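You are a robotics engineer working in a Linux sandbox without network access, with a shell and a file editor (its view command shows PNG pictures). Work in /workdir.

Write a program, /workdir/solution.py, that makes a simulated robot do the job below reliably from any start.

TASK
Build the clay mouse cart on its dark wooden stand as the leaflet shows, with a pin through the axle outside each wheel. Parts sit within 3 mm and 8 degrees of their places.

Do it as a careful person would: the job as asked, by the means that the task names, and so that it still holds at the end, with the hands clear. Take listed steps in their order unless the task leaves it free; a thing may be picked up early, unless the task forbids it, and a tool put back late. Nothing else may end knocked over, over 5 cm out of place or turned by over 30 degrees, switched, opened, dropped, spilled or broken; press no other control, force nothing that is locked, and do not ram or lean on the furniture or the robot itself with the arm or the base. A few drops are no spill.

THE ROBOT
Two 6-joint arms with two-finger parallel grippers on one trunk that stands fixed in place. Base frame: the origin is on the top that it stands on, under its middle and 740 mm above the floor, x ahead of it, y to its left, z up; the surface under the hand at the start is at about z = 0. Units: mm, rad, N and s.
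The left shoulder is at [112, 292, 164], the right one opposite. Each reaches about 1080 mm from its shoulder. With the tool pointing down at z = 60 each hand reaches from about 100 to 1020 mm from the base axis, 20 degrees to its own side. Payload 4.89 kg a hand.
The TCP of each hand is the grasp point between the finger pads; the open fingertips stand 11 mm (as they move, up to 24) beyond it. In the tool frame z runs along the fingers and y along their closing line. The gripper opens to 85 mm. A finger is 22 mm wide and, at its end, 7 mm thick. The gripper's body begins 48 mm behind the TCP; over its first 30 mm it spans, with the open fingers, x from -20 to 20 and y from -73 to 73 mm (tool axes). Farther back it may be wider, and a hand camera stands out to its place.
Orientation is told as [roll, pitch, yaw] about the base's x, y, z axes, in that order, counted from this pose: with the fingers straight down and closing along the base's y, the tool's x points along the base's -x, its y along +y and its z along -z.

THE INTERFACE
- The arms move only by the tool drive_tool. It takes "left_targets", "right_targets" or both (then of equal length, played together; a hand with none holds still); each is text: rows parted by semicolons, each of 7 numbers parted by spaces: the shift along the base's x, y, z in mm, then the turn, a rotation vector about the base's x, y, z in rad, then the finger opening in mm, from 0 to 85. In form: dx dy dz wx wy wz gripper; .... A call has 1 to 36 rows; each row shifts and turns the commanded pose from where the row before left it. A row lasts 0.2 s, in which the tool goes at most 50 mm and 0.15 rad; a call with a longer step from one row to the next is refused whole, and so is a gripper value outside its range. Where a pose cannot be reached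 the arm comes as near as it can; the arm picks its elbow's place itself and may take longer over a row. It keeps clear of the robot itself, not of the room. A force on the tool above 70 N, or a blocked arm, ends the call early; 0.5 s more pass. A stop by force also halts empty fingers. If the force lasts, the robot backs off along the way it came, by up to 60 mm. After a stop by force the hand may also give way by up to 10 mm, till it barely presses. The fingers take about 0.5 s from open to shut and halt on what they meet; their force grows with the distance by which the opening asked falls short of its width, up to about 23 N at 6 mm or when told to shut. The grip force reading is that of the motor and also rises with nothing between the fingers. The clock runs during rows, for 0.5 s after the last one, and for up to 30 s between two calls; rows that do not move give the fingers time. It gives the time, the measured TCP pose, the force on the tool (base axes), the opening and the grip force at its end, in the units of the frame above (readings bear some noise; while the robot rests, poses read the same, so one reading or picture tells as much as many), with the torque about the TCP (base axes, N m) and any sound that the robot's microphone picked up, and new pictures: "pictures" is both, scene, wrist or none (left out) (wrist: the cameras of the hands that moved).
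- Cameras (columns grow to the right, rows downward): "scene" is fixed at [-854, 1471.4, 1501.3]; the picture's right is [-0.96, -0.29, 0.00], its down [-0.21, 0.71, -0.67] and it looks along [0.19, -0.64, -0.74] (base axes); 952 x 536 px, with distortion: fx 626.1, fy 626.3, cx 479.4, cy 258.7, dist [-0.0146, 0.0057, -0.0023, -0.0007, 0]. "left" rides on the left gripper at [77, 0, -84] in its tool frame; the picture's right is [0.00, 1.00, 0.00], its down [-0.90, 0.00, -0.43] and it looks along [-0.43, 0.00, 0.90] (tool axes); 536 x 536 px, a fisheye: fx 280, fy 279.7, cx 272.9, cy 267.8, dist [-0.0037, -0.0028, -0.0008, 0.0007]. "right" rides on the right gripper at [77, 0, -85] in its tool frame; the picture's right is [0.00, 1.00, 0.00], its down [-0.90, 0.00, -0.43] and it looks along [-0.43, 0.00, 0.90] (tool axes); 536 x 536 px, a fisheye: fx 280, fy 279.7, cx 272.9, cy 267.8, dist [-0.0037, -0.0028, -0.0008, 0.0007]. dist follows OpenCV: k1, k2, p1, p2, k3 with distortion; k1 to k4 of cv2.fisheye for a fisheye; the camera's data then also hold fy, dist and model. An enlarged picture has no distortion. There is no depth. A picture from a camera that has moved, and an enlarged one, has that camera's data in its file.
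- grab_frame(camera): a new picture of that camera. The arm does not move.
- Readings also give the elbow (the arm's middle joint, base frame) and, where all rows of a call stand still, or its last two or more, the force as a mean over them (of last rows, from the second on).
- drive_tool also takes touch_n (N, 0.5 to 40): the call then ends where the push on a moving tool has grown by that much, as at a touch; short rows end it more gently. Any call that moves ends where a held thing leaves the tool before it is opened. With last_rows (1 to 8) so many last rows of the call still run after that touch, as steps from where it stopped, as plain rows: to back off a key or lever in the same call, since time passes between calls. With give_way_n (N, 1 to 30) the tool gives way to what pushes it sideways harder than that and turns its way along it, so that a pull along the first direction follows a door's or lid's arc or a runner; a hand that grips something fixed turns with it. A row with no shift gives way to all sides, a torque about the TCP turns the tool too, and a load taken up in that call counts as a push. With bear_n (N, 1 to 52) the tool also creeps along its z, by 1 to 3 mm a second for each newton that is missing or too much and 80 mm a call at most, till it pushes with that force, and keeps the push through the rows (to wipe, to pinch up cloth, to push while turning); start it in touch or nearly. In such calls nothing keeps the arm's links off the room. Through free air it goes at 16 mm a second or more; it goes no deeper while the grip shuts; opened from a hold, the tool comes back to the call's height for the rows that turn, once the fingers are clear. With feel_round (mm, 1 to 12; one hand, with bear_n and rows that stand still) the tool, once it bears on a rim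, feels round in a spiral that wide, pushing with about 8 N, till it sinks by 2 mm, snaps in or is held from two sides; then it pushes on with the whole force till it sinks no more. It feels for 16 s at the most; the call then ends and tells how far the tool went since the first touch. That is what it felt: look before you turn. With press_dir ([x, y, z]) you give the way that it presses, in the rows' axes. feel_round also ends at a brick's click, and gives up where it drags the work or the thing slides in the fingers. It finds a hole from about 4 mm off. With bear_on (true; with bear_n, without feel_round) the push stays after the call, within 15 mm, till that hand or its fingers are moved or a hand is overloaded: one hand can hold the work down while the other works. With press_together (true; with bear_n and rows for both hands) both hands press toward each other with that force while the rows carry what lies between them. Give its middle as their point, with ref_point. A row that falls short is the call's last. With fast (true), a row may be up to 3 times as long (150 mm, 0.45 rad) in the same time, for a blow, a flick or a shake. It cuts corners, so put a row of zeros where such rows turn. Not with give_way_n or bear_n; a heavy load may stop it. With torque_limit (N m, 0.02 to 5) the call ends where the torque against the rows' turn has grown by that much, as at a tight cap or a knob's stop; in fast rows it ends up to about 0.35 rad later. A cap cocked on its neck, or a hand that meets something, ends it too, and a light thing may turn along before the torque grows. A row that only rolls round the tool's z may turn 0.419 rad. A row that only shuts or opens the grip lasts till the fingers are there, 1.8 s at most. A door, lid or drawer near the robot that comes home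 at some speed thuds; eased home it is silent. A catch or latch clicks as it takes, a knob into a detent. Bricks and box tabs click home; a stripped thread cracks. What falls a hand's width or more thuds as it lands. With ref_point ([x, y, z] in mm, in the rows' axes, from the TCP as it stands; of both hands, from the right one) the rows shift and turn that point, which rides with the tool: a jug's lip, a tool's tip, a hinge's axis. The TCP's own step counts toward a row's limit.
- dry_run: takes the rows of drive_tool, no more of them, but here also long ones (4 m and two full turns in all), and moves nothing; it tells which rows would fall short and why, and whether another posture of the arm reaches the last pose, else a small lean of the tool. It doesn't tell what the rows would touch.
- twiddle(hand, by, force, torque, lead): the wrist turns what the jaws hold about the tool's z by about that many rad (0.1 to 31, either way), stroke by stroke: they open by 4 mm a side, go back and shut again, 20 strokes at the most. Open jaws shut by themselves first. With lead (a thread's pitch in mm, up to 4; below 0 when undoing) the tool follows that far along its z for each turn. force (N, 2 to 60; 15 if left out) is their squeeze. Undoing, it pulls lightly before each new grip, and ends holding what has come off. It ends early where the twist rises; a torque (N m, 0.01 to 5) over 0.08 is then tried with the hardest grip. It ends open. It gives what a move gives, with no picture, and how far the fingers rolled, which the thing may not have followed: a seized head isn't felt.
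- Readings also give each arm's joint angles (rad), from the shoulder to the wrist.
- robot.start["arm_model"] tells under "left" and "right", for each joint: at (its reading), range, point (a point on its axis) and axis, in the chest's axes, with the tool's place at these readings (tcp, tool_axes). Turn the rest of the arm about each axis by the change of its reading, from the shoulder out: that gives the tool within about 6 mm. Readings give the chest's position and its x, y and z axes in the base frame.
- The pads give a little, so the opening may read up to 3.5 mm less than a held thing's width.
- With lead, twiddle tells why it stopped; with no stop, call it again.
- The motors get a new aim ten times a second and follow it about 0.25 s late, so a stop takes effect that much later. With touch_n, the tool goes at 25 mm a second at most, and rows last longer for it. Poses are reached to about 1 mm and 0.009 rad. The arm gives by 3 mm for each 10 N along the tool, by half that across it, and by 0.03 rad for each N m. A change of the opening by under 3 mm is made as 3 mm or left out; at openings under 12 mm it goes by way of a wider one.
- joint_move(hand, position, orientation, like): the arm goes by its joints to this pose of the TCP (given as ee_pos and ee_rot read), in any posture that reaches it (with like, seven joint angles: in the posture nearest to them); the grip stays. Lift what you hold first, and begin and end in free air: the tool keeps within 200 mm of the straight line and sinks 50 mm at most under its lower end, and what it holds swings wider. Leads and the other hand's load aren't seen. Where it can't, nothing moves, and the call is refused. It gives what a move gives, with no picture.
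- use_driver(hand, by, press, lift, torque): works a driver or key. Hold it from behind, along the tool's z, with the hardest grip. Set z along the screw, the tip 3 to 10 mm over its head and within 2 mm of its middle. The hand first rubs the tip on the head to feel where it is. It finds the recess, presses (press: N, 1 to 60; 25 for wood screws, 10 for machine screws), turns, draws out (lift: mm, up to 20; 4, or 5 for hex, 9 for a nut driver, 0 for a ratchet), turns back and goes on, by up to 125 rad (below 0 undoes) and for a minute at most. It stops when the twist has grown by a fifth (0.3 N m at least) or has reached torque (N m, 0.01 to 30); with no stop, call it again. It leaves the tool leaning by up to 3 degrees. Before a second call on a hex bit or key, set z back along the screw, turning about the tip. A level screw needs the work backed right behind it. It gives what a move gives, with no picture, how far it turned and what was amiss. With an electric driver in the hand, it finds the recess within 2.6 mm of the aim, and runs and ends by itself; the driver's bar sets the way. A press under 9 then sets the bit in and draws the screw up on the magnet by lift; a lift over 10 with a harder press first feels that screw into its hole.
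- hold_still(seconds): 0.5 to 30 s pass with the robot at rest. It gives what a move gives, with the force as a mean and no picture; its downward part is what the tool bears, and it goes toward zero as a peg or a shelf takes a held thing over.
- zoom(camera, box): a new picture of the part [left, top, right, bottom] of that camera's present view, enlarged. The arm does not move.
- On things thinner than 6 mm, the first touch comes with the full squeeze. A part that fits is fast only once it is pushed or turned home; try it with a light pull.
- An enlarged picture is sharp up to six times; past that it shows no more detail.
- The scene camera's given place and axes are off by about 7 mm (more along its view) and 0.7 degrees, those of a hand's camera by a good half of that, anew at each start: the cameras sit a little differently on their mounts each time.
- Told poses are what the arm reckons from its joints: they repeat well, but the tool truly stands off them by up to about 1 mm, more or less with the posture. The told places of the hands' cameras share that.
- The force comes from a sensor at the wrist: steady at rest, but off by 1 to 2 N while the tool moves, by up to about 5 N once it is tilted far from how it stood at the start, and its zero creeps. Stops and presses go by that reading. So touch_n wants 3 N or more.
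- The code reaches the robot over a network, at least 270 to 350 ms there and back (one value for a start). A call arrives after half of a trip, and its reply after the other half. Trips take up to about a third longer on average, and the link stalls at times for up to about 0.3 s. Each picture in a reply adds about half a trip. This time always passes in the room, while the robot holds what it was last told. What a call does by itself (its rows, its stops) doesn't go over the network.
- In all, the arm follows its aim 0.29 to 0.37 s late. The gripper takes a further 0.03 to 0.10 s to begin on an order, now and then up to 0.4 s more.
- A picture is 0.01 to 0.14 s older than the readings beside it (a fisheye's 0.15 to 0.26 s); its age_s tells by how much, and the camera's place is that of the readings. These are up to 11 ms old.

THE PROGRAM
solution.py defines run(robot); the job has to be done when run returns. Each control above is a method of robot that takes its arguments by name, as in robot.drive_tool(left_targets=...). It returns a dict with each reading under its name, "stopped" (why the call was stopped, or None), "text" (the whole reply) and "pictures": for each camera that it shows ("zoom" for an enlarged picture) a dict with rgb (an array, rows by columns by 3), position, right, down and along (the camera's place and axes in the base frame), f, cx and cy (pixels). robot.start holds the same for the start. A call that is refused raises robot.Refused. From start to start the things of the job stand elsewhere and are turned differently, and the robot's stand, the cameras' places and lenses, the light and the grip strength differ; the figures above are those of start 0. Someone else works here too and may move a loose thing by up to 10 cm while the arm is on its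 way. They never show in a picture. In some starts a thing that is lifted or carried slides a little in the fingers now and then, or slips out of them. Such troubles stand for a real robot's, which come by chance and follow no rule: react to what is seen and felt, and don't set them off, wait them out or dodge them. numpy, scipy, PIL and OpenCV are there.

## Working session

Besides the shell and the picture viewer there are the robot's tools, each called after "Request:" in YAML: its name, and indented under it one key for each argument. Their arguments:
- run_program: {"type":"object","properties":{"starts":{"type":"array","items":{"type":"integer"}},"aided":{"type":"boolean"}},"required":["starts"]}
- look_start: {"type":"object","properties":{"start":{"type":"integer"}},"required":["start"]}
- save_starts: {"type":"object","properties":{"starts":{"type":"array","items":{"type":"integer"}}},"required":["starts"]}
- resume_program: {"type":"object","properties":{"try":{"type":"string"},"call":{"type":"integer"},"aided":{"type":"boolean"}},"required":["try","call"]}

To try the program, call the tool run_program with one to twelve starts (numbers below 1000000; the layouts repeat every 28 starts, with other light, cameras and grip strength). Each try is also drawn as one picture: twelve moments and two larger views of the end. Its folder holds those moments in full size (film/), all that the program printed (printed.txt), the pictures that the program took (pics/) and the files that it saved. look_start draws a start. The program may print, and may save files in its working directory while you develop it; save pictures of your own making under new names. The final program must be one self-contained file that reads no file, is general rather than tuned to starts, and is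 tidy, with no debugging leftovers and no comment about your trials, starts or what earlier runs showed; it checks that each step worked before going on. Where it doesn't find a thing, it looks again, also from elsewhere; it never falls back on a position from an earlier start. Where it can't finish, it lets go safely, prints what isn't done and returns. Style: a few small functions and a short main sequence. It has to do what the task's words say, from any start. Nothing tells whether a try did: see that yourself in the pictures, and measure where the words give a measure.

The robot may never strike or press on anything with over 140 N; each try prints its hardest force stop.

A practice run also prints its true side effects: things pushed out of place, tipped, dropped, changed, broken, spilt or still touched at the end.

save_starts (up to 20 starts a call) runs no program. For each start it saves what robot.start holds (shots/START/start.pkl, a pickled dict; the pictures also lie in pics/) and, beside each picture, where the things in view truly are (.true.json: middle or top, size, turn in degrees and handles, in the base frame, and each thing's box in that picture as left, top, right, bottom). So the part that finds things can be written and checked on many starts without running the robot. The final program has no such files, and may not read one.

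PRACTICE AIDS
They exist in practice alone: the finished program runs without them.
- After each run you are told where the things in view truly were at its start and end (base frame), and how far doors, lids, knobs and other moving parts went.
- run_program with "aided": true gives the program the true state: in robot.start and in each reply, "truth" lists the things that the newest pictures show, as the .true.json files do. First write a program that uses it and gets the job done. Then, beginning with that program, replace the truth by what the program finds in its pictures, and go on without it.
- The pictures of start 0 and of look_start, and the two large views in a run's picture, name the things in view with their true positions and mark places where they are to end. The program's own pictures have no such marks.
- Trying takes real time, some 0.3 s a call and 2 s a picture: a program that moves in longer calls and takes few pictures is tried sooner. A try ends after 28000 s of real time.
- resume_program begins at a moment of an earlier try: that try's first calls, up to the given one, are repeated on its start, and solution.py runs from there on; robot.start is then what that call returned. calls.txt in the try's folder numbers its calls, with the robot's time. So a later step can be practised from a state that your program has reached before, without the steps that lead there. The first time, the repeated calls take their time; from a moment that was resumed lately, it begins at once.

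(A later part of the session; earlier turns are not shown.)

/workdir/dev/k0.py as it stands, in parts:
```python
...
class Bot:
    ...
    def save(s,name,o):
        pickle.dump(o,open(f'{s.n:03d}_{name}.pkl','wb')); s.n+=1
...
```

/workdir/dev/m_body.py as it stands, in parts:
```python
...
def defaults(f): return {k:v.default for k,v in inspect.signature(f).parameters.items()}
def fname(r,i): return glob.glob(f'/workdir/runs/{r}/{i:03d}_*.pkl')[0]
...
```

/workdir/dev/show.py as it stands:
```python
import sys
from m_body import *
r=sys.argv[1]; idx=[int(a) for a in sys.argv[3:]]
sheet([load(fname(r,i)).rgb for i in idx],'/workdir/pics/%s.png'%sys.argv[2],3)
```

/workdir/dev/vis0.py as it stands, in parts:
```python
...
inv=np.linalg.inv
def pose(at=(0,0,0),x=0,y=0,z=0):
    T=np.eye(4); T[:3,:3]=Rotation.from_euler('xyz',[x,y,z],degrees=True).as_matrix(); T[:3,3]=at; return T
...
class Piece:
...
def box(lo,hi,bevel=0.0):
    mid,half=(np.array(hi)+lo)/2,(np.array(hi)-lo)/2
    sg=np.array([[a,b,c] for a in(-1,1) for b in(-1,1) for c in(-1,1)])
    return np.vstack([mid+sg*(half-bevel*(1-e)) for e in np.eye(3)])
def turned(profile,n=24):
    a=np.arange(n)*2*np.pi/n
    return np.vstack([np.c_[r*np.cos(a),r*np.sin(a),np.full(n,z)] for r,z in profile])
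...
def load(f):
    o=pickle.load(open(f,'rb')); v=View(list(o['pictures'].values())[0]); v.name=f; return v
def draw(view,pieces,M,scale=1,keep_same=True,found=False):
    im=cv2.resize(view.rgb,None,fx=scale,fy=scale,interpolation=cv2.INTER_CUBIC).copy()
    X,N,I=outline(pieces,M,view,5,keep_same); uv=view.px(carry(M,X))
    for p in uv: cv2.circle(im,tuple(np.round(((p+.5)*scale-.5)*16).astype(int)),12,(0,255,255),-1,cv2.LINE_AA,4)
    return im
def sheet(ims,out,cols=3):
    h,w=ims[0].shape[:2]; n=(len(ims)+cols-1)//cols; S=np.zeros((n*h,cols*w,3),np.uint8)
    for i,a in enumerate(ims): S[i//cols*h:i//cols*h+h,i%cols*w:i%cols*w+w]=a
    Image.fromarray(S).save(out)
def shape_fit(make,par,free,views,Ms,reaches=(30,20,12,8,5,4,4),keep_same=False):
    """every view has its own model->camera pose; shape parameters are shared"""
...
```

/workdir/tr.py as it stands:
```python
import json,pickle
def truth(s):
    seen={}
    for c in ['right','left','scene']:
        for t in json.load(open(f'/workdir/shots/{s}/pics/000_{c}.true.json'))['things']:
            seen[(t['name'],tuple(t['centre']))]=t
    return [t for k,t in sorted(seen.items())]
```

View /workdir/pics/a.png

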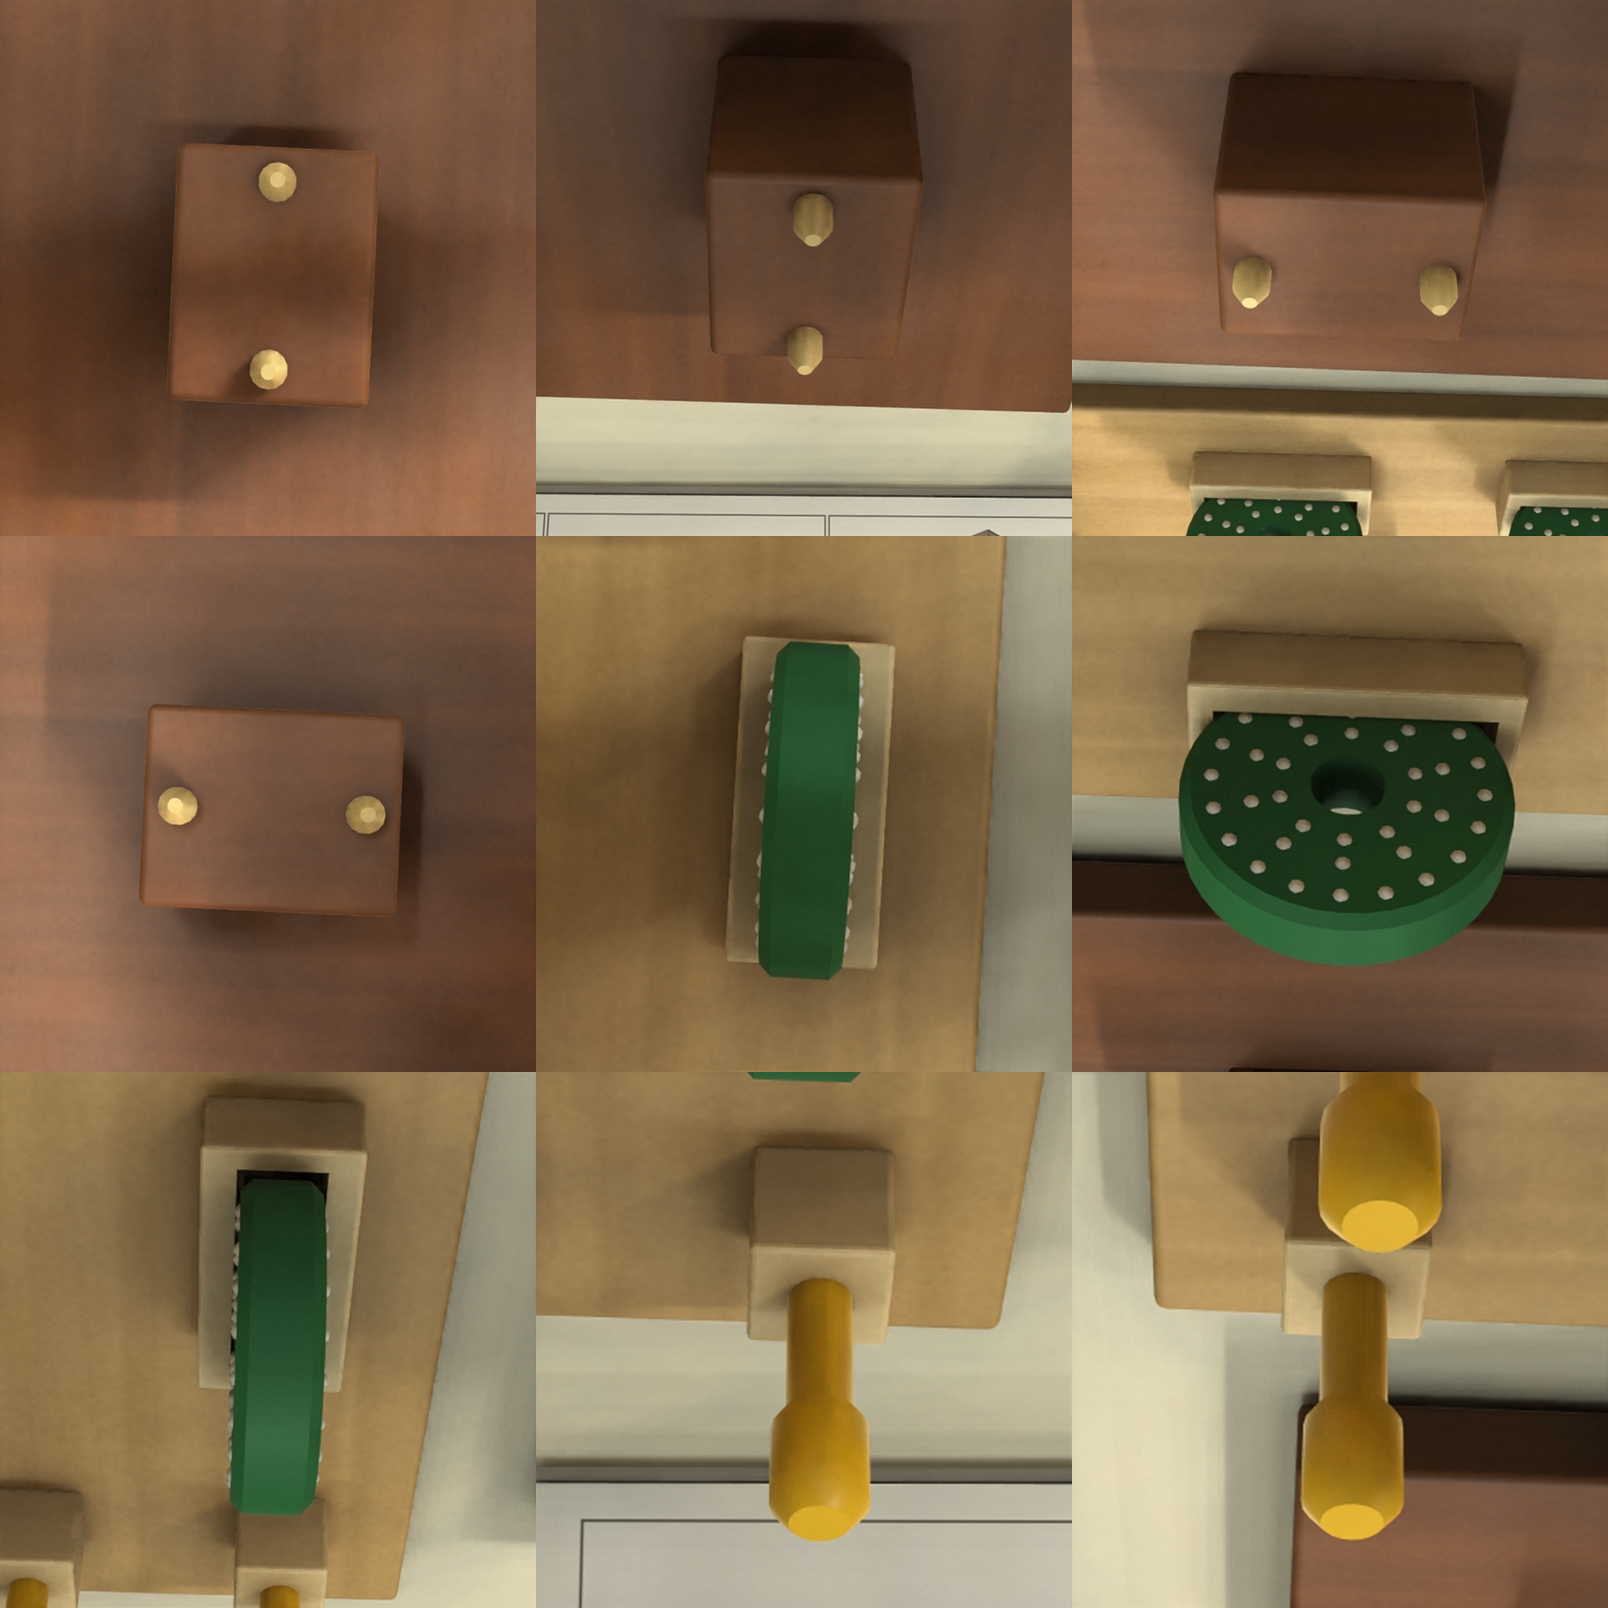

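View /workdir/pics/c.png

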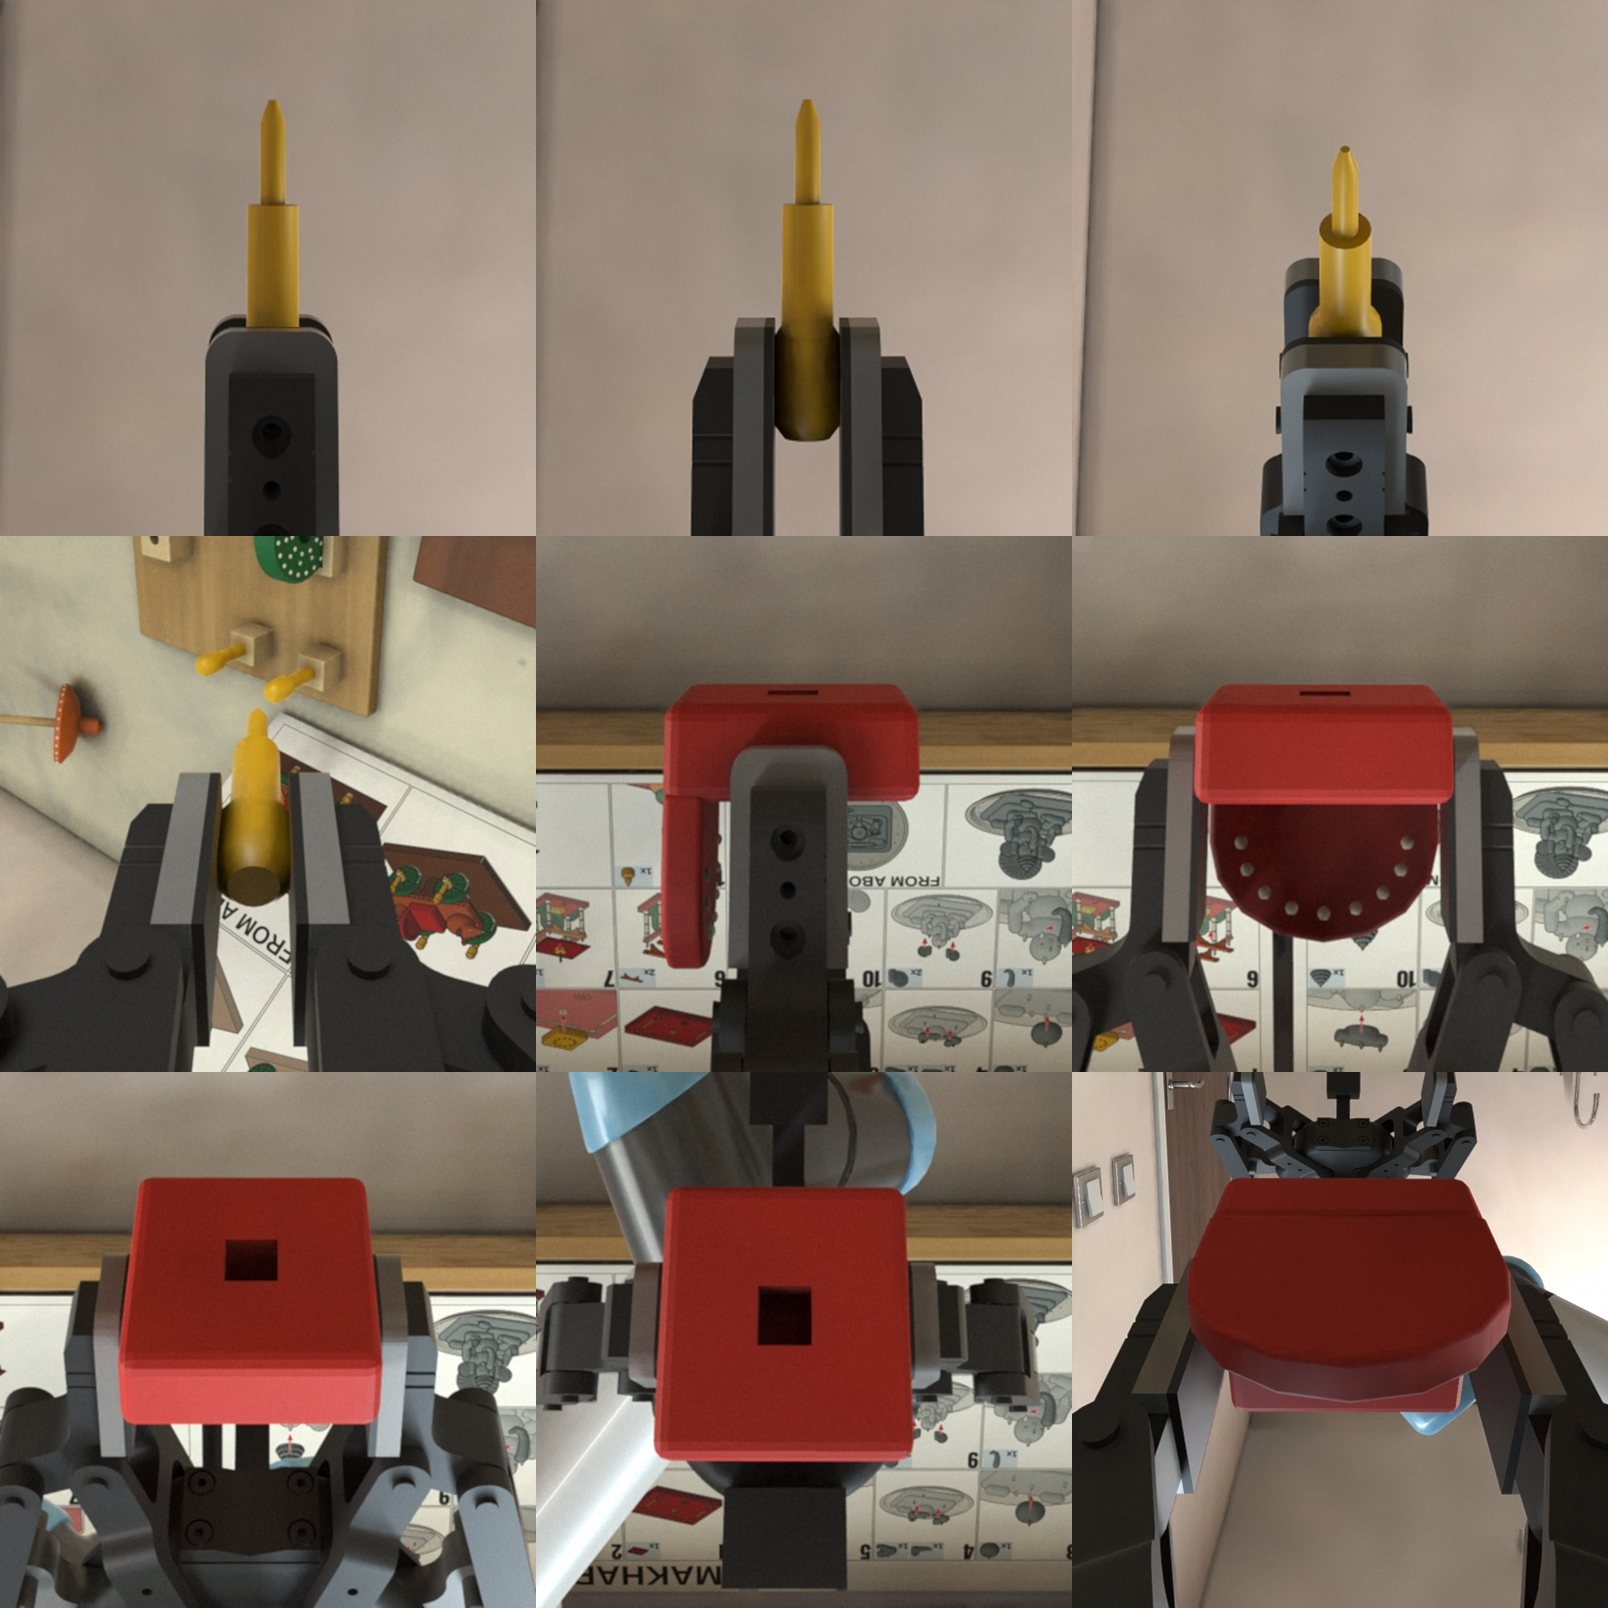

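View /workdir/pics/d.png

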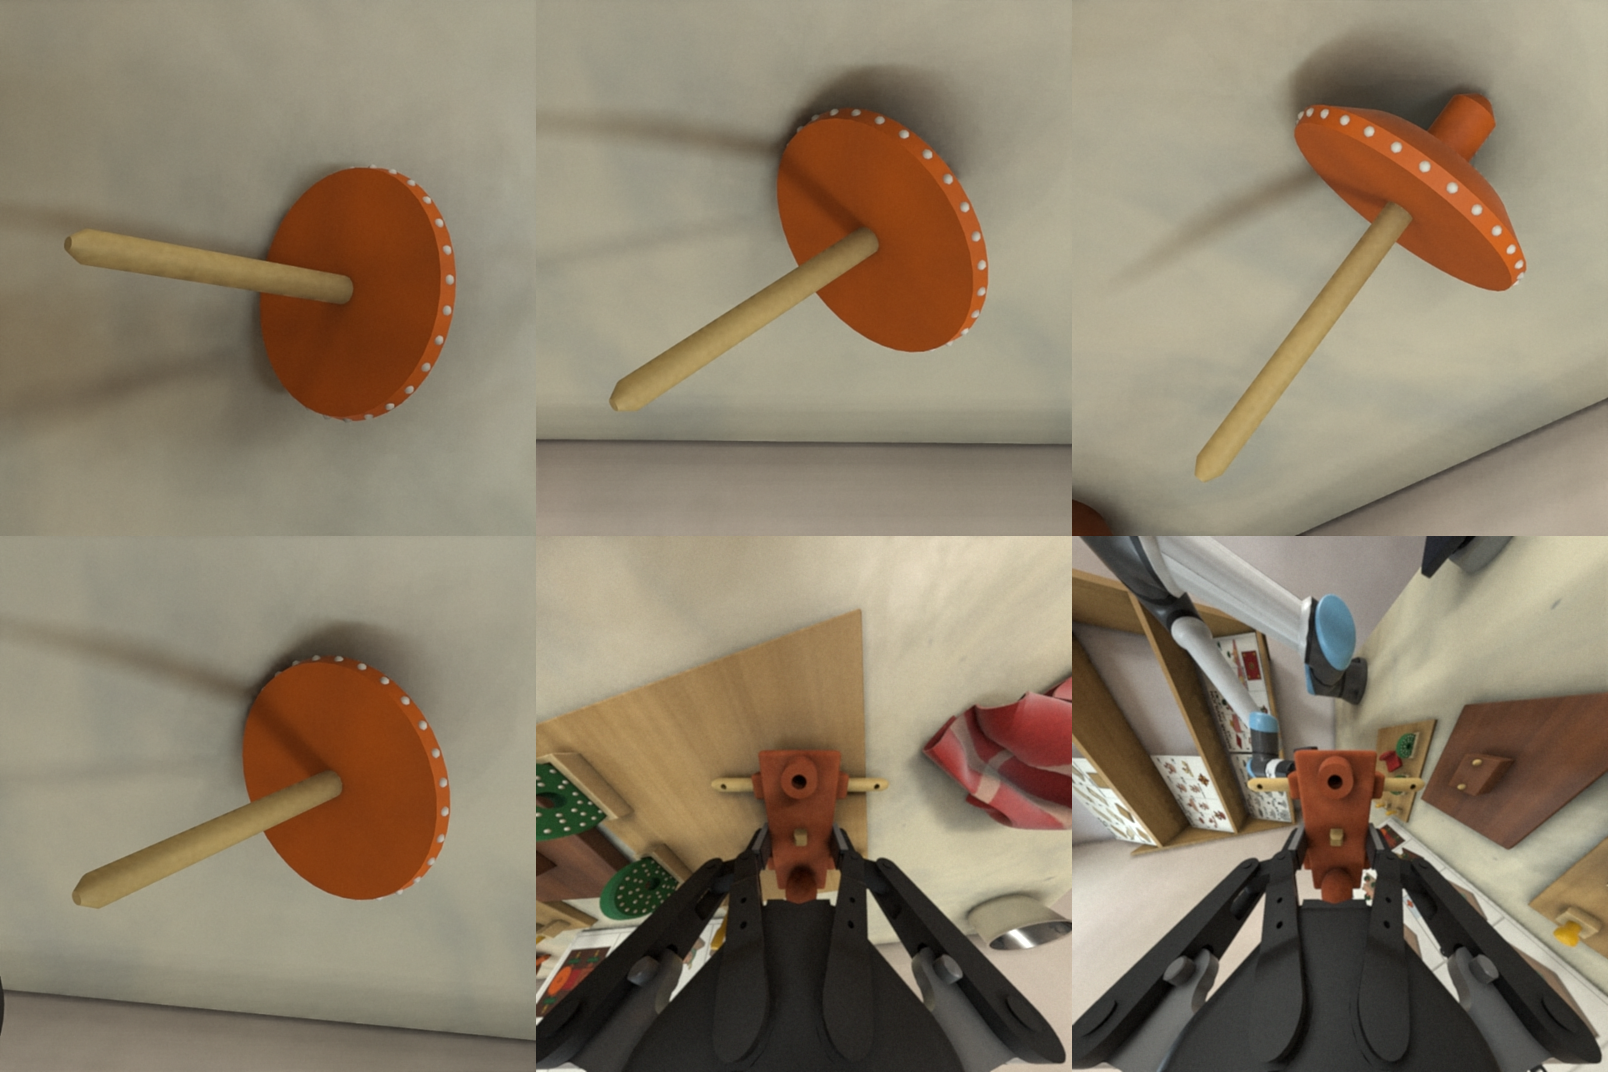

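```bash
cd /workdir/dev; python - <<'E'
import sys; sys.path.insert(0,'/workdir')
from tr import truth
for s in (2,11):
    for t in truth(s): print(s,{k:v for k,v in t.items() if k!='box'})
E
tail -30 ../runs/006_start11/printed.txt | cut -c1-200
```

```text
2 {'name': 'cart body', 'centre': [322.0, 453.0, 48.0], 'size': [154.0, 176.0, 71.0], 'yaw': -20.0, 'tilt': 0, 'foot_top_z': [12.0, 83.0]}
2 {'name': 'cart body board', 'centre': [345.0, 418.0, 16.0], 'size': [290.0, 280.0, 32.0], 'yaw': -92.0, 'tilt': 0, 'foot_top_z': [0.0, 32.0]}
2 {'name': 'cloth', 'centre': [326.0, 752.0, 26.0], 'corners': [[271.0, 649.0, 1.0], [290.0, 622.0, 15.0], [388.0, 761.0, 33.0], [283.0, 845.0, 10.0]], 'top_z': 83.0, 'own_corners': [[323.0, 753.0, 1.0], [283.0, 845.0, 10.0], [275.0, 702.0, 16.0], [271.0, 649.0, 1.0]], 'lies_open': 0.2}
2 {'name': 'green wheel', 'centre': [234.0, 11.0, 41.0], 'size': [58.0, 58.0, 14.0], 'yaw': 177.0, 'tilt': 90, 'foot_top_z': [11.0, 72.0]}
2 {'name': 'green wheel', 'centre': [258.0, 310.0, 41.0], 'size': [58.0, 58.0, 14.0], 'yaw': 178.0, 'tilt': 90, 'foot_top_z': [11.0, 72.0]}
2 {'name': 'green wheel', 'centre': [338.0, 6.0, 41.0], 'size': [58.0, 58.0, 14.0], 'yaw': 177.0, 'tilt': 90, 'foot_top_z': [11.0, 72.0]}
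2 {'name': 'green wheel', 'centre': [363.0, 307.0, 41.0], 'size': [58.0, 58.0, 14.0], 'yaw': 178.0, 'tilt': 90, 'foot_top_z': [11.0, 72.0]}
2 {'name': 'leaflet', 'centre': [605.0, 164.0, 133.0], 'size': [420.0, 193.0, 265.0], 'yaw': -90.0, 'tilt': 0, 'foot_top_z': [0.0, 265.0]}
2 {'name': 'orange parasol', 'centre': [526.0, -112.0, 46.0], 'size': [72.0, 72.0, 124.0], 'yaw': -7.0, 'tilt': 135, 'foot_top_z': [-31.0, 124.0]}
2 {'name': 'parasol board', 'centre': [314.0, -63.0, 17.0], 'size': [210.0, 280.0, 34.0], 'yaw': -93.0, 'tilt': 0, 'foot_top_z': [0.0, 34.0]}
2 {'name': 'red throne', 'centre': [218.0, -55.0, 38.0], 'size': [50.0, 50.0, 52.0], 'yaw': 117.0, 'tilt': 0, 'foot_top_z': [12.0, 64.0]}
2 {'name': 'wooden cart stand', 'centre': [340.0, 158.0, 35.0], 'size': [170.0, 200.0, 69.0], 'yaw': -92.0, 'tilt': 0, 'foot_top_z': [0.0, 70.0]}
2 {'name': 'yellow pin', 'centre': [425.0, -49.0, 42.0], 'size': [13.0, 13.0, 56.0], 'yaw': -93.0, 'tilt': 0, 'foot_top_z': [14.0, 70.0]}
2 {'name': 'yellow pin', 'centre': [427.0, 6.0, 42.0], 'size': [13.0, 13.0, 56.0], 'yaw': -93.0, 'tilt': 0, 'foot_top_z': [14.0, 70.0]}
2 {'name': 'yellow pin', 'centre': [452.0, 300.0, 42.0], 'size': [13.0, 13.0, 56.0], 'yaw': -92.0, 'tilt': 0, 'foot_top_z': [14.0, 70.0]}
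2 {'name': 'yellow pin', 'centre': [453.0, 355.0, 42.0], 'size': [13.0, 13.0, 56.0], 'yaw': -92.0, 'tilt': 0, 'foot_top_z': [14.0, 70.0]}
11 {'name': 'cart body', 'centre': [401.0, 444.0, 48.0], 'size': [154.0, 176.0, 71.0], 'yaw': 76.0, 'tilt': 0, 'foot_top_z': [12.0, 83.0]}
11 {'name': 'cart body board', 'centre': [388.0, 375.0, 16.0], 'size': [290.0, 280.0, 32.0], 'yaw': -90.0, 'tilt': 0, 'foot_top_z': [0.0, 32.0]}
11 {'name': 'cloth', 'centre': [376.0, 702.0, 26.0], 'corners': [[321.0, 599.0, 1.0], [340.0, 572.0, 15.0], [438.0, 711.0, 33.0], [333.0, 795.0, 10.0]], 'top_z': 83.0, 'own_corners': [[373.0, 703.0, 1.0], [333.0, 795.0, 10.0], [325.0, 652.0, 16.0], [321.0, 599.0, 1.0]], 'lies_open': 0.2}
11 {'name': 'green wheel', 'centre': [304.0, -45.0, 41.0], 'size': [58.0, 58.0, 14.0], 'yaw': -180.0, 'tilt': 90, 'foot_top_z': [11.0, 72.0]}
11 {'name': 'green wheel', 'centre': [304.0, 265.0, 41.0], 'size': [58.0, 58.0, 14.0], 'yaw': -180.0, 'tilt': 90, 'foot_top_z': [11.0, 72.0]}
11 {'name': 'green wheel', 'centre': [409.0, -45.0, 41.0], 'size': [58.0, 58.0, 14.0], 'yaw': -180.0, 'tilt': 90, 'foot_top_z': [11.0, 72.0]}
11 {'name': 'green wheel', 'centre': [409.0, 265.0, 41.0], 'size': [58.0, 58.0, 14.0], 'yaw': -180.0, 'tilt': 90, 'foot_top_z': [11.0, 72.0]}
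11 {'name': 'leaflet', 'centre': [662.0, 118.0, 133.0], 'size': [420.0, 193.0, 265.0], 'yaw': -94.0, 'tilt': 0, 'foot_top_z': [0.0, 265.0]}
11 {'name': 'orange parasol', 'centre': [631.0, -336.0, 46.0], 'size': [72.0, 72.0, 124.0], 'yaw': -37.0, 'tilt': 135, 'foot_top_z': [-33.0, 125.0]}
11 {'name': 'parasol board', 'centre': [388.0, -115.0, 17.0], 'size': [210.0, 280.0, 34.0], 'yaw': -90.0, 'tilt': 0, 'foot_top_z': [0.0, 34.0]}
11 {'name': 'red throne', 'centre': [351.0, -103.0, 38.0], 'size': [50.0, 50.0, 52.0], 'yaw': 125.0, 'tilt': 0, 'foot_top_z': [12.0, 64.0]}
11 {'name': 'wooden cart stand', 'centre': [345.0, 113.0, 35.0], 'size': [170.0, 200.0, 69.0], 'yaw': 82.0, 'tilt': 0, 'foot_top_z': [0.0, 70.0]}
11 {'name': 'yellow pin', 'centre': [498.0, -95.0, 42.0], 'size': [13.0, 13.0, 56.0], 'yaw': -90.0, 'tilt': 0, 'foot_top_z': [14.0, 70.0]}
11 {'name': 'yellow pin', 'centre': [498.0, -40.0, 42.0], 'size': [13.0, 13.0, 56.0], 'yaw': -90.0, 'tilt': 0, 'foot_top_z': [14.0, 70.0]}
11 {'name': 'yellow pin', 'centre': [498.0, 260.0, 42.0], 'size': [13.0, 13.0, 56.0], 'yaw': -90.0, 'tilt': 0, 'foot_top_z': [14.0, 70.0]}
11 {'name': 'yellow pin', 'centre': [498.0, 315.0, 42.0], 'size': [13.0, 13.0, 56.0], 'yaw': -90.0, 'tilt': 0, 'foot_top_z': [14.0, 70.0]}
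goj left [380 180 230] err [ 0.2  0.5 -0.2] [ 0.11 -0.11 -0.11] None t 125.0 dq [ 0.     0.001 -0.001 -0.     0.003  0.   ]
goj left [380 180 230] err [ 0.3  0.3 -0.3] [-0.    0.11  0.1 ] None t 128.9 dq [-0.002  0.001 -0.001 -0.     0.    -0.   ]
goj left [380 180 230] err [ 0.5  0.3 -0.6] [ 0.11  0.11 -0.22] None t 135.0 dq [-0.002  0.003 -0.001 -0.001  0.    -0.004]
goj left [380 450 300] err [-0.3 -0.5  0.4] [-0.11 -0.17 -0.  ] None t 138.9 dq [-0.001 -0.002 -0.    -0.001 -0.004 -0.001]
goj right [ 351 -103  200] err [0.5 0.2 0.1] [0.   0.   0.19] None t 141.6 dq [-0.     0.002 -0.     0.001  0.    -0.004]
go right [ 351 -103   42] err [-1.1  0.5 -0.2] [0.   0.   0.08] None t 144.2
go right [ 351 -103  200] err [0.7 0.2 0. ] [ 0.07 -0.09  0.08] None t 146.0
goj right [ 351 -103  150] err [ 0.1 -0.4 -0.1] [-0.05  0.17 -0.22] None t 149.4 dq [-0.001  0.001 -0.002 -0.003 -0.002  0.001]
go right [ 351 -103   40] err [-0.5 -0.1  0.3] [-0.16  0.03 -0.11] None t 151.6
grip 0 49.9 37.6 [0.3, -0.2, 2.3]
go right [ 351 -103  280] err [-0.5 -0.5 -1.5] [ 0.49  0.2  -0.11] None t 157.3
goj left [380 340 250] err [-0.4  0.1  0.8] [0.32 0.11 0.14] None t 161.3 dq [ 0.001 -0.002 -0.003  0.     0.001  0.006]
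goj right [380 150 300] err [-0.4  0.8  0.1] [-0.    0.11  0.4 ] None t 163.7 dq [ 0.     0.004 -0.005 -0.003 -0.002 -0.007]
force [0.1, -0.4, -1.8] [0.04, 0.0, 0.0]
goj right [380 150 300] err [ 0.2 -0.3  0.6] [ 0.11 -0.11 -0.1 ] None t 169.0 dq [ 0.    -0.002  0.002  0.002  0.     0.001]
force [0.0, -0.3, -1.7] [0.04, 0.0, 0.0]
goj right [380 150 300] err [ 0.1 -0.5 -0.2] [ 0.11 -0.09 -0.06] None t 173.0 dq [-0.    -0.001  0.002  0.005 -0.001  0.001]
force [-1.0, -0.9, -0.8] [0.1, -0.07, -0.19]
goj right [380 150 300] err [0.7 0.4 0.2] [-0.29 -0.15 -0.03] None t 176.9 dq [ 0.001 -0.005 -0.002 -0.013  0.005 -0.008]
force [-2.7, -1.1, -1.0] [0.1, -0.02, -0.51]
goj right [ 351 -103  280] err [-1.2 -0.1  0.1] [ 0.24  0.16 -0.39] None t 182.9 dq [-0.001 -0.002  0.001 -0.    -0.005  0.005]
go right [ 351.  -103.    40.5] err [0.2 0.1 0.2] [-0.23 -0.16  0.18] None t 186.3
grip 85 85.1 0.0 [0.4, -0.2, -0.1]
go right [ 351 -103  250] err [-0.6 -0.6  0.4] [-0.17 -0.26  0.18] None t 189.9
goj right [ 663.9 -336.   196.5] err [-14.4  23.    9.2] [ 0.39 -1.31  1.89] stopped in row 10 (right hand): the force on the tool passed its limit at 86 N (the readings are from after the stop); the 
goj right [ 535.8 -336.   167.1] err [ 0.4 -0.7 -0.4] [-0.26  0.13  0.11] None t 195.9 dq [ 0.     0.002 -0.003 -0.     0.004 -0.003]
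goj right [ 563.7 -268.7  167.1] err [ 0.6  0.  -0.1] [-0.   -0.3  -0.22] None t 198.6 dq [0.    0.002 0.    0.005 0.002 0.004]
goj right [ 563.7 -403.3  167.1] err [ -1.3  63.1 -15.6] [ -4.66  11.56 -33.31] stopped in row 10 (right hand): the arm was blocked (forearm on something outside); the commanded pose is now the measur
goj right [ 450 -250  350] err [ 0.5  0.4 -0.1] [0.16 0.09 0.13] None t 207.0 dq [-0.001  0.001 -0.002  0.003 -0.003 -0.004]
goj right [ 450 -100  300] err [  13.3 -112.9   37. ] [  6.02   5.97 -22.66] None t 208.9 dq [-0.217 -0.195 -0.126 -0.769 -0.104  0.488]
```

```bash
cd /workdir/dev; cat > m_rest.py <<'E'
from m_body import *
import sys
def pin(L=56,tr=.8,tl=4.5,r1=2,sh=18,r2=4.3,n0=37,n1=40,r3=6.5,t0=52,r4=4):
    return [Piece('yellow',turned([(tr,0),(r1,tl),(r1,sh)])),Piece('yellow',turned([(r2,sh),(r2,n0)])),Piece('yellow',turned([(r2,n0),(r3,n1),(r3,t0),(r4,L)]))]
def wheel(R=29,h=7,cr=2,ch=2,hr=6.5):
    return [Piece('green',turned([(R-cr,-h),(R,-h+ch),(R,h-ch),(R-cr,h)],48))]+[Piece('hole',turned([(hr,s*h),(hr,s*(h+.05))])) for s in(-1,1)]
def throne(w=25,l=25,h=18,b=1.5,t0=-25,t1=-17,bw=24,top=52,zc=28,hw=5.3,hx=0):
    a=np.linspace(0,np.pi,13); arc=np.r_[np.c_[bw*np.cos(a),zc+(top-zc)*np.sin(a)],[[bw,h],[-bw,h]]]
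    return [Piece('red',box([-l,-w,0],[l,w,h],b)),Piece('red',np.vstack([np.c_[np.full(len(arc),x),arc] for x in(t0,t1)])),Piece('hole',box([hx-hw,-hw,-.05],[hx+hw,hw,0]))]
def parasol(tr=1.7,tl=5,r=3.7,c0=88,R=36,R1=35.5,c1=93,Rm=22,cm=101,rk=7,c2=105,k1=120,rt=3.5,L=124):
    return [Piece('wood',turned([(tr,0),(r,tl),(r,c0)])),Piece('orange',turned([(R,c0),(R1,c1),(Rm,cm),(rk,c2)],48)),Piece('orange',turned([(rk,c2-2),(rk,k1),(rt,L)]))]
def stand(pl=100,pw=85,pt=15,bl=28,bw=22,bt=59,px=20,py=0,r=4,z1=65,rt=1.6,z2=69.5):
    return [Piece('dark',box([-pl,-pw,0],[pl,pw,pt],1.2)),Piece('dark',box([-bl,-bw,pt],[bl,bw,bt],1.2))]+[Piece('wood',turned([(r,bt),(r,z1),(rt,z2)])+[s*px,py,0]) for s in(-1,1)]
def go(make,V,Ms,fixed,out,reach=(60,50,40,30,20,12,8),ks=False):
    par=defaults(make)
    par,Ms=shape_fit(make,par,[],V,Ms,reach,ks)
    par,Ms=shape_fit(make,par,[k for k in par if k not in fixed],V,Ms,(12,12,12,12,10,10,8,8,6,6,5,4,4,4,4),ks)
    sheet([draw(v,make(**par),M) for v,M in zip(V,Ms)],'/workdir/pics/%s.png'%out,4)
    for v,M in zip(V,Ms):
        T=v.T@M; print(T[:3,3],Rotation.from_matrix(T[:3,:3]).as_euler('xyz',degrees=True))
    return par,Ms
def L2(*i): return [load(fname('005_start2',k)) for k in i]
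def L11(*i): return [load(fname('006_start11',k)) for k in i]
def tool(v):
    p,R=pickle.load(open(v.name,'rb'))['pose']; T=np.eye(4); T[:3,:3]=R; T[:3,3]=p; return T
if __name__=='__main__':
    w=sys.argv[1]
    if w=='pin':
        V=L2(14,15)+L11(8,9,10,11); Ms=[inv(v.T)@pose([427,6,14]) for v in V[:2]]
        for v,R in zip(V[2:],(pose(),pose(z=-90),pose(x=-40),pose(x=-40))): Ms.append(inv(v.T)@pose([380,150,300])@R@pose([0,0,-62]))
        V=V[:5]; Ms=Ms[:5]
        go(pin,V,Ms,['L'],'a')
    if w=='wheel':
        V=L2(11,12,13); Ms=[inv(v.T)@pose([338,6,41],x=90,z=177) for v in V]
        go(wheel,V,Ms,['R'],'b')
    if w=='throne':
        V=L2(16,17,18,19)+L11(18,19,20,21); Ms=[inv(v.T)@pose([218,-55,12],z=27) for v in V[:4]]
        for v,R in zip(V[4:],(pose(),pose(z=90),pose(y=-40,z=90),pose(y=-75,z=90))): Ms.append(inv(v.T)@pose([380,150,300])@R@pose([0,0,-28]))
        go(throne,V,Ms,['w'],'c')
    if w=='stand':
        V=L2(7,8,9,10); Ms=[inv(v.T)@pose([340,158,0],z=-2) for v in V]
        go(stand,V,Ms,['px','pl','pw','pt'],'d',ks=True)
E
for w in pin wheel throne stand; do python m_rest.py $w; done
```

```text
rms 1.2338472769908655 {}
rms 0.5666878970502771 {'tr': '1.59+-0.04', 'tl': '6.40+-0.71', 'r1': '2.12+-0.02', 'sh': '17.72+-0.09', 'r2': '4.24+-0.01', 'n0': '35.23+-0.26', 'n1': '40.37+-0.37', 'r3': '5.95+-0.02', 't0': '53.23+-0.06', 'r4': '3.67+-0.07'}
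[427.42   7.63  16.51] [ 0.51 -3.76 -1.31]
[426.31   8.84  13.1 ] [ 1.35  0.56 -3.54]
[380.26 135.12 243.14] [-1.17  0.24  0.39]
[380.61 152.02 245.07] [ -8.04 -13.84 -58.22]
[381.65 168.8  262.84] [-48.24  -5.59  -3.94]
rms 1.0249979557322544 {}
rms 0.3176312495893631 {'h': '6.97+-0.02', 'cr': '1.80+-0.28', 'ch': '1.74+-0.14', 'hr': '6.47+-0.04'}
[339.65   6.85  33.82] [ 89.68  -1.49 176.84]
[337.8   11.57  37.29] [ 88.95  -3.76 177.35]
[344.     6.92  37.02] [ 89.35   5.16 177.25]
rms 1.0166733107194954 {}
rms 0.44791725629574125 {'l': '24.94+-0.01', 'h': '18.05+-0.05', 'b': '1.79+-0.03', 't0': '-24.45+-0.04', 't1': '-17.61+-0.05', 'bw': '24.95+-0.03', 'top': '51.77+-0.05', 'zc': '31.62+-0.10', 'hw': '5.25+-0.02', 'hx': '-0.10+-0.05'}
[219.38 -53.08   3.74] [ 0.41 -0.85 27.09]
[219.44 -49.63   4.93] [-0.21  0.33 27.08]
[212.1  -52.31   7.38] [-0.4   0.71 27.57]
[214.23 -59.1    6.64] [-0.29  0.01 27.34]
[374.83 149.74 272.29] [-0.32  0.07 -3.02]
[375.72 147.5  273.36] [ 0.05  0.19 89.51]
[375.58 166.98 279.43] [  0.08 -40.11  89.34]
[375.82 177.4  294.2 ] [ -1.01 -73.97  89.6 ]
rms 0.6766646026584098 {}
rms 0.282080184019232 {'bl': '27.92+-0.03', 'bw': '21.92+-0.02', 'bt': '58.25+-0.09', 'py': '0.07+-0.03', 'r': '3.98+-0.02', 'z1': '64.03+-0.16', 'rt': '1.77+-0.23', 'z2': '67.84+-0.33'}
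[341.81 159.63  -4.24] [ 0.54 -0.21 -2.75]
[346.41 159.38  -2.93] [ 0.48 -0.59 -2.46]
[339.16 163.79  -2.63] [ 0.75  0.55 -2.43]
[339.14 160.35  -5.03] [ 1.07  0.78 -2.83]
```

```bash
cd /workdir/pics; python -c "
from PIL import Image
ims=[Image.open(n+'.png') for n in 'abd']
S=Image.new('RGB',(2144,536*4)); y=0
for i in ims: S.paste(i,(0,y)); y+=i.size[1]
S.resize((1608,1608)).save('e.png')"
```

```text
(no output)
```

View /workdir/pics/e.png

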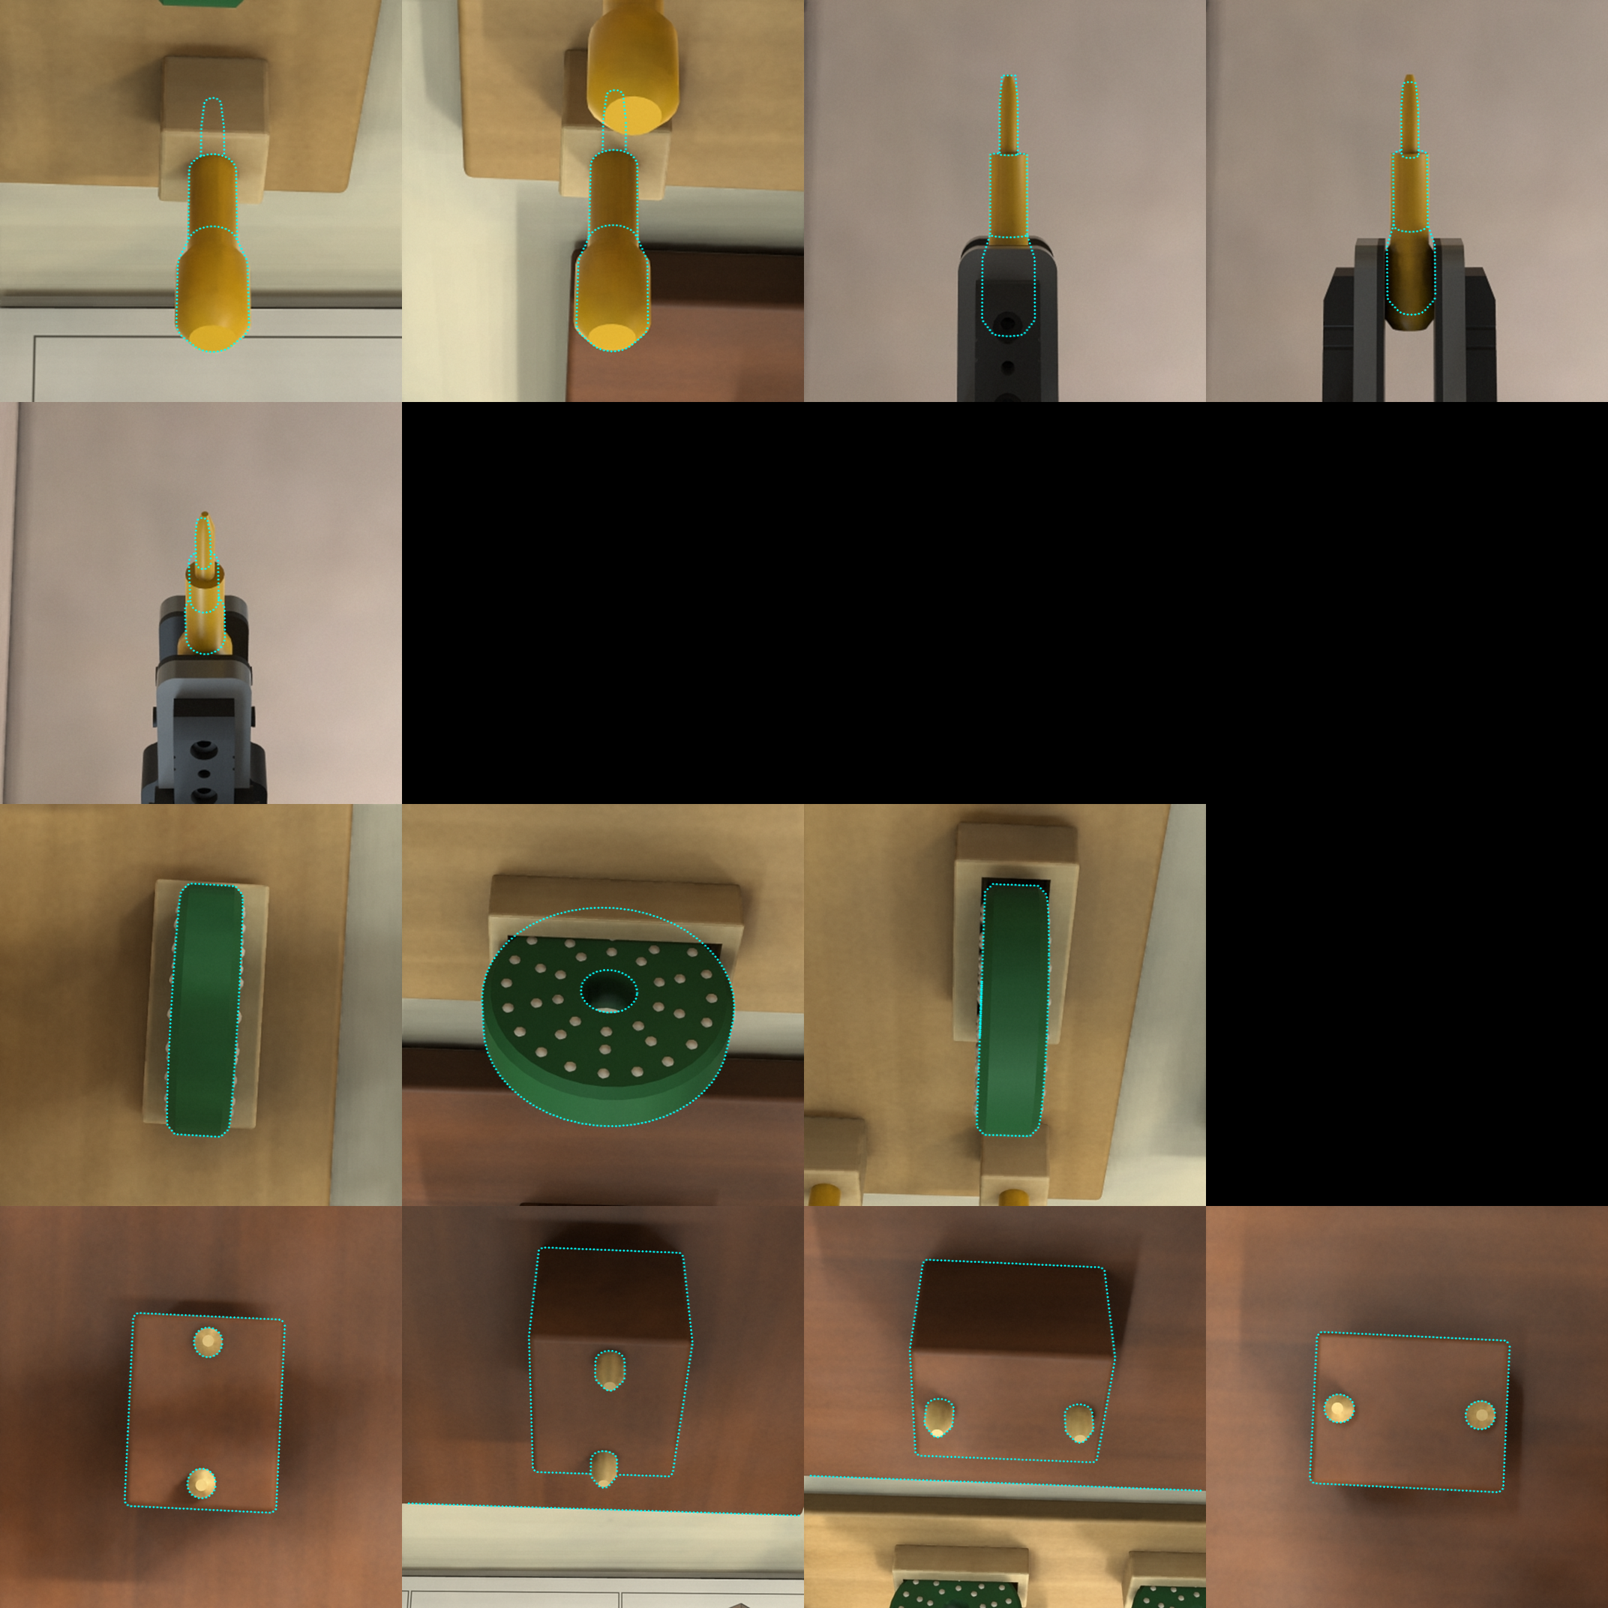

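```bash
cd /workdir/dev; python show.py 006_start11 a 12 13 14 15 16 17
```

```text
(no output)
```

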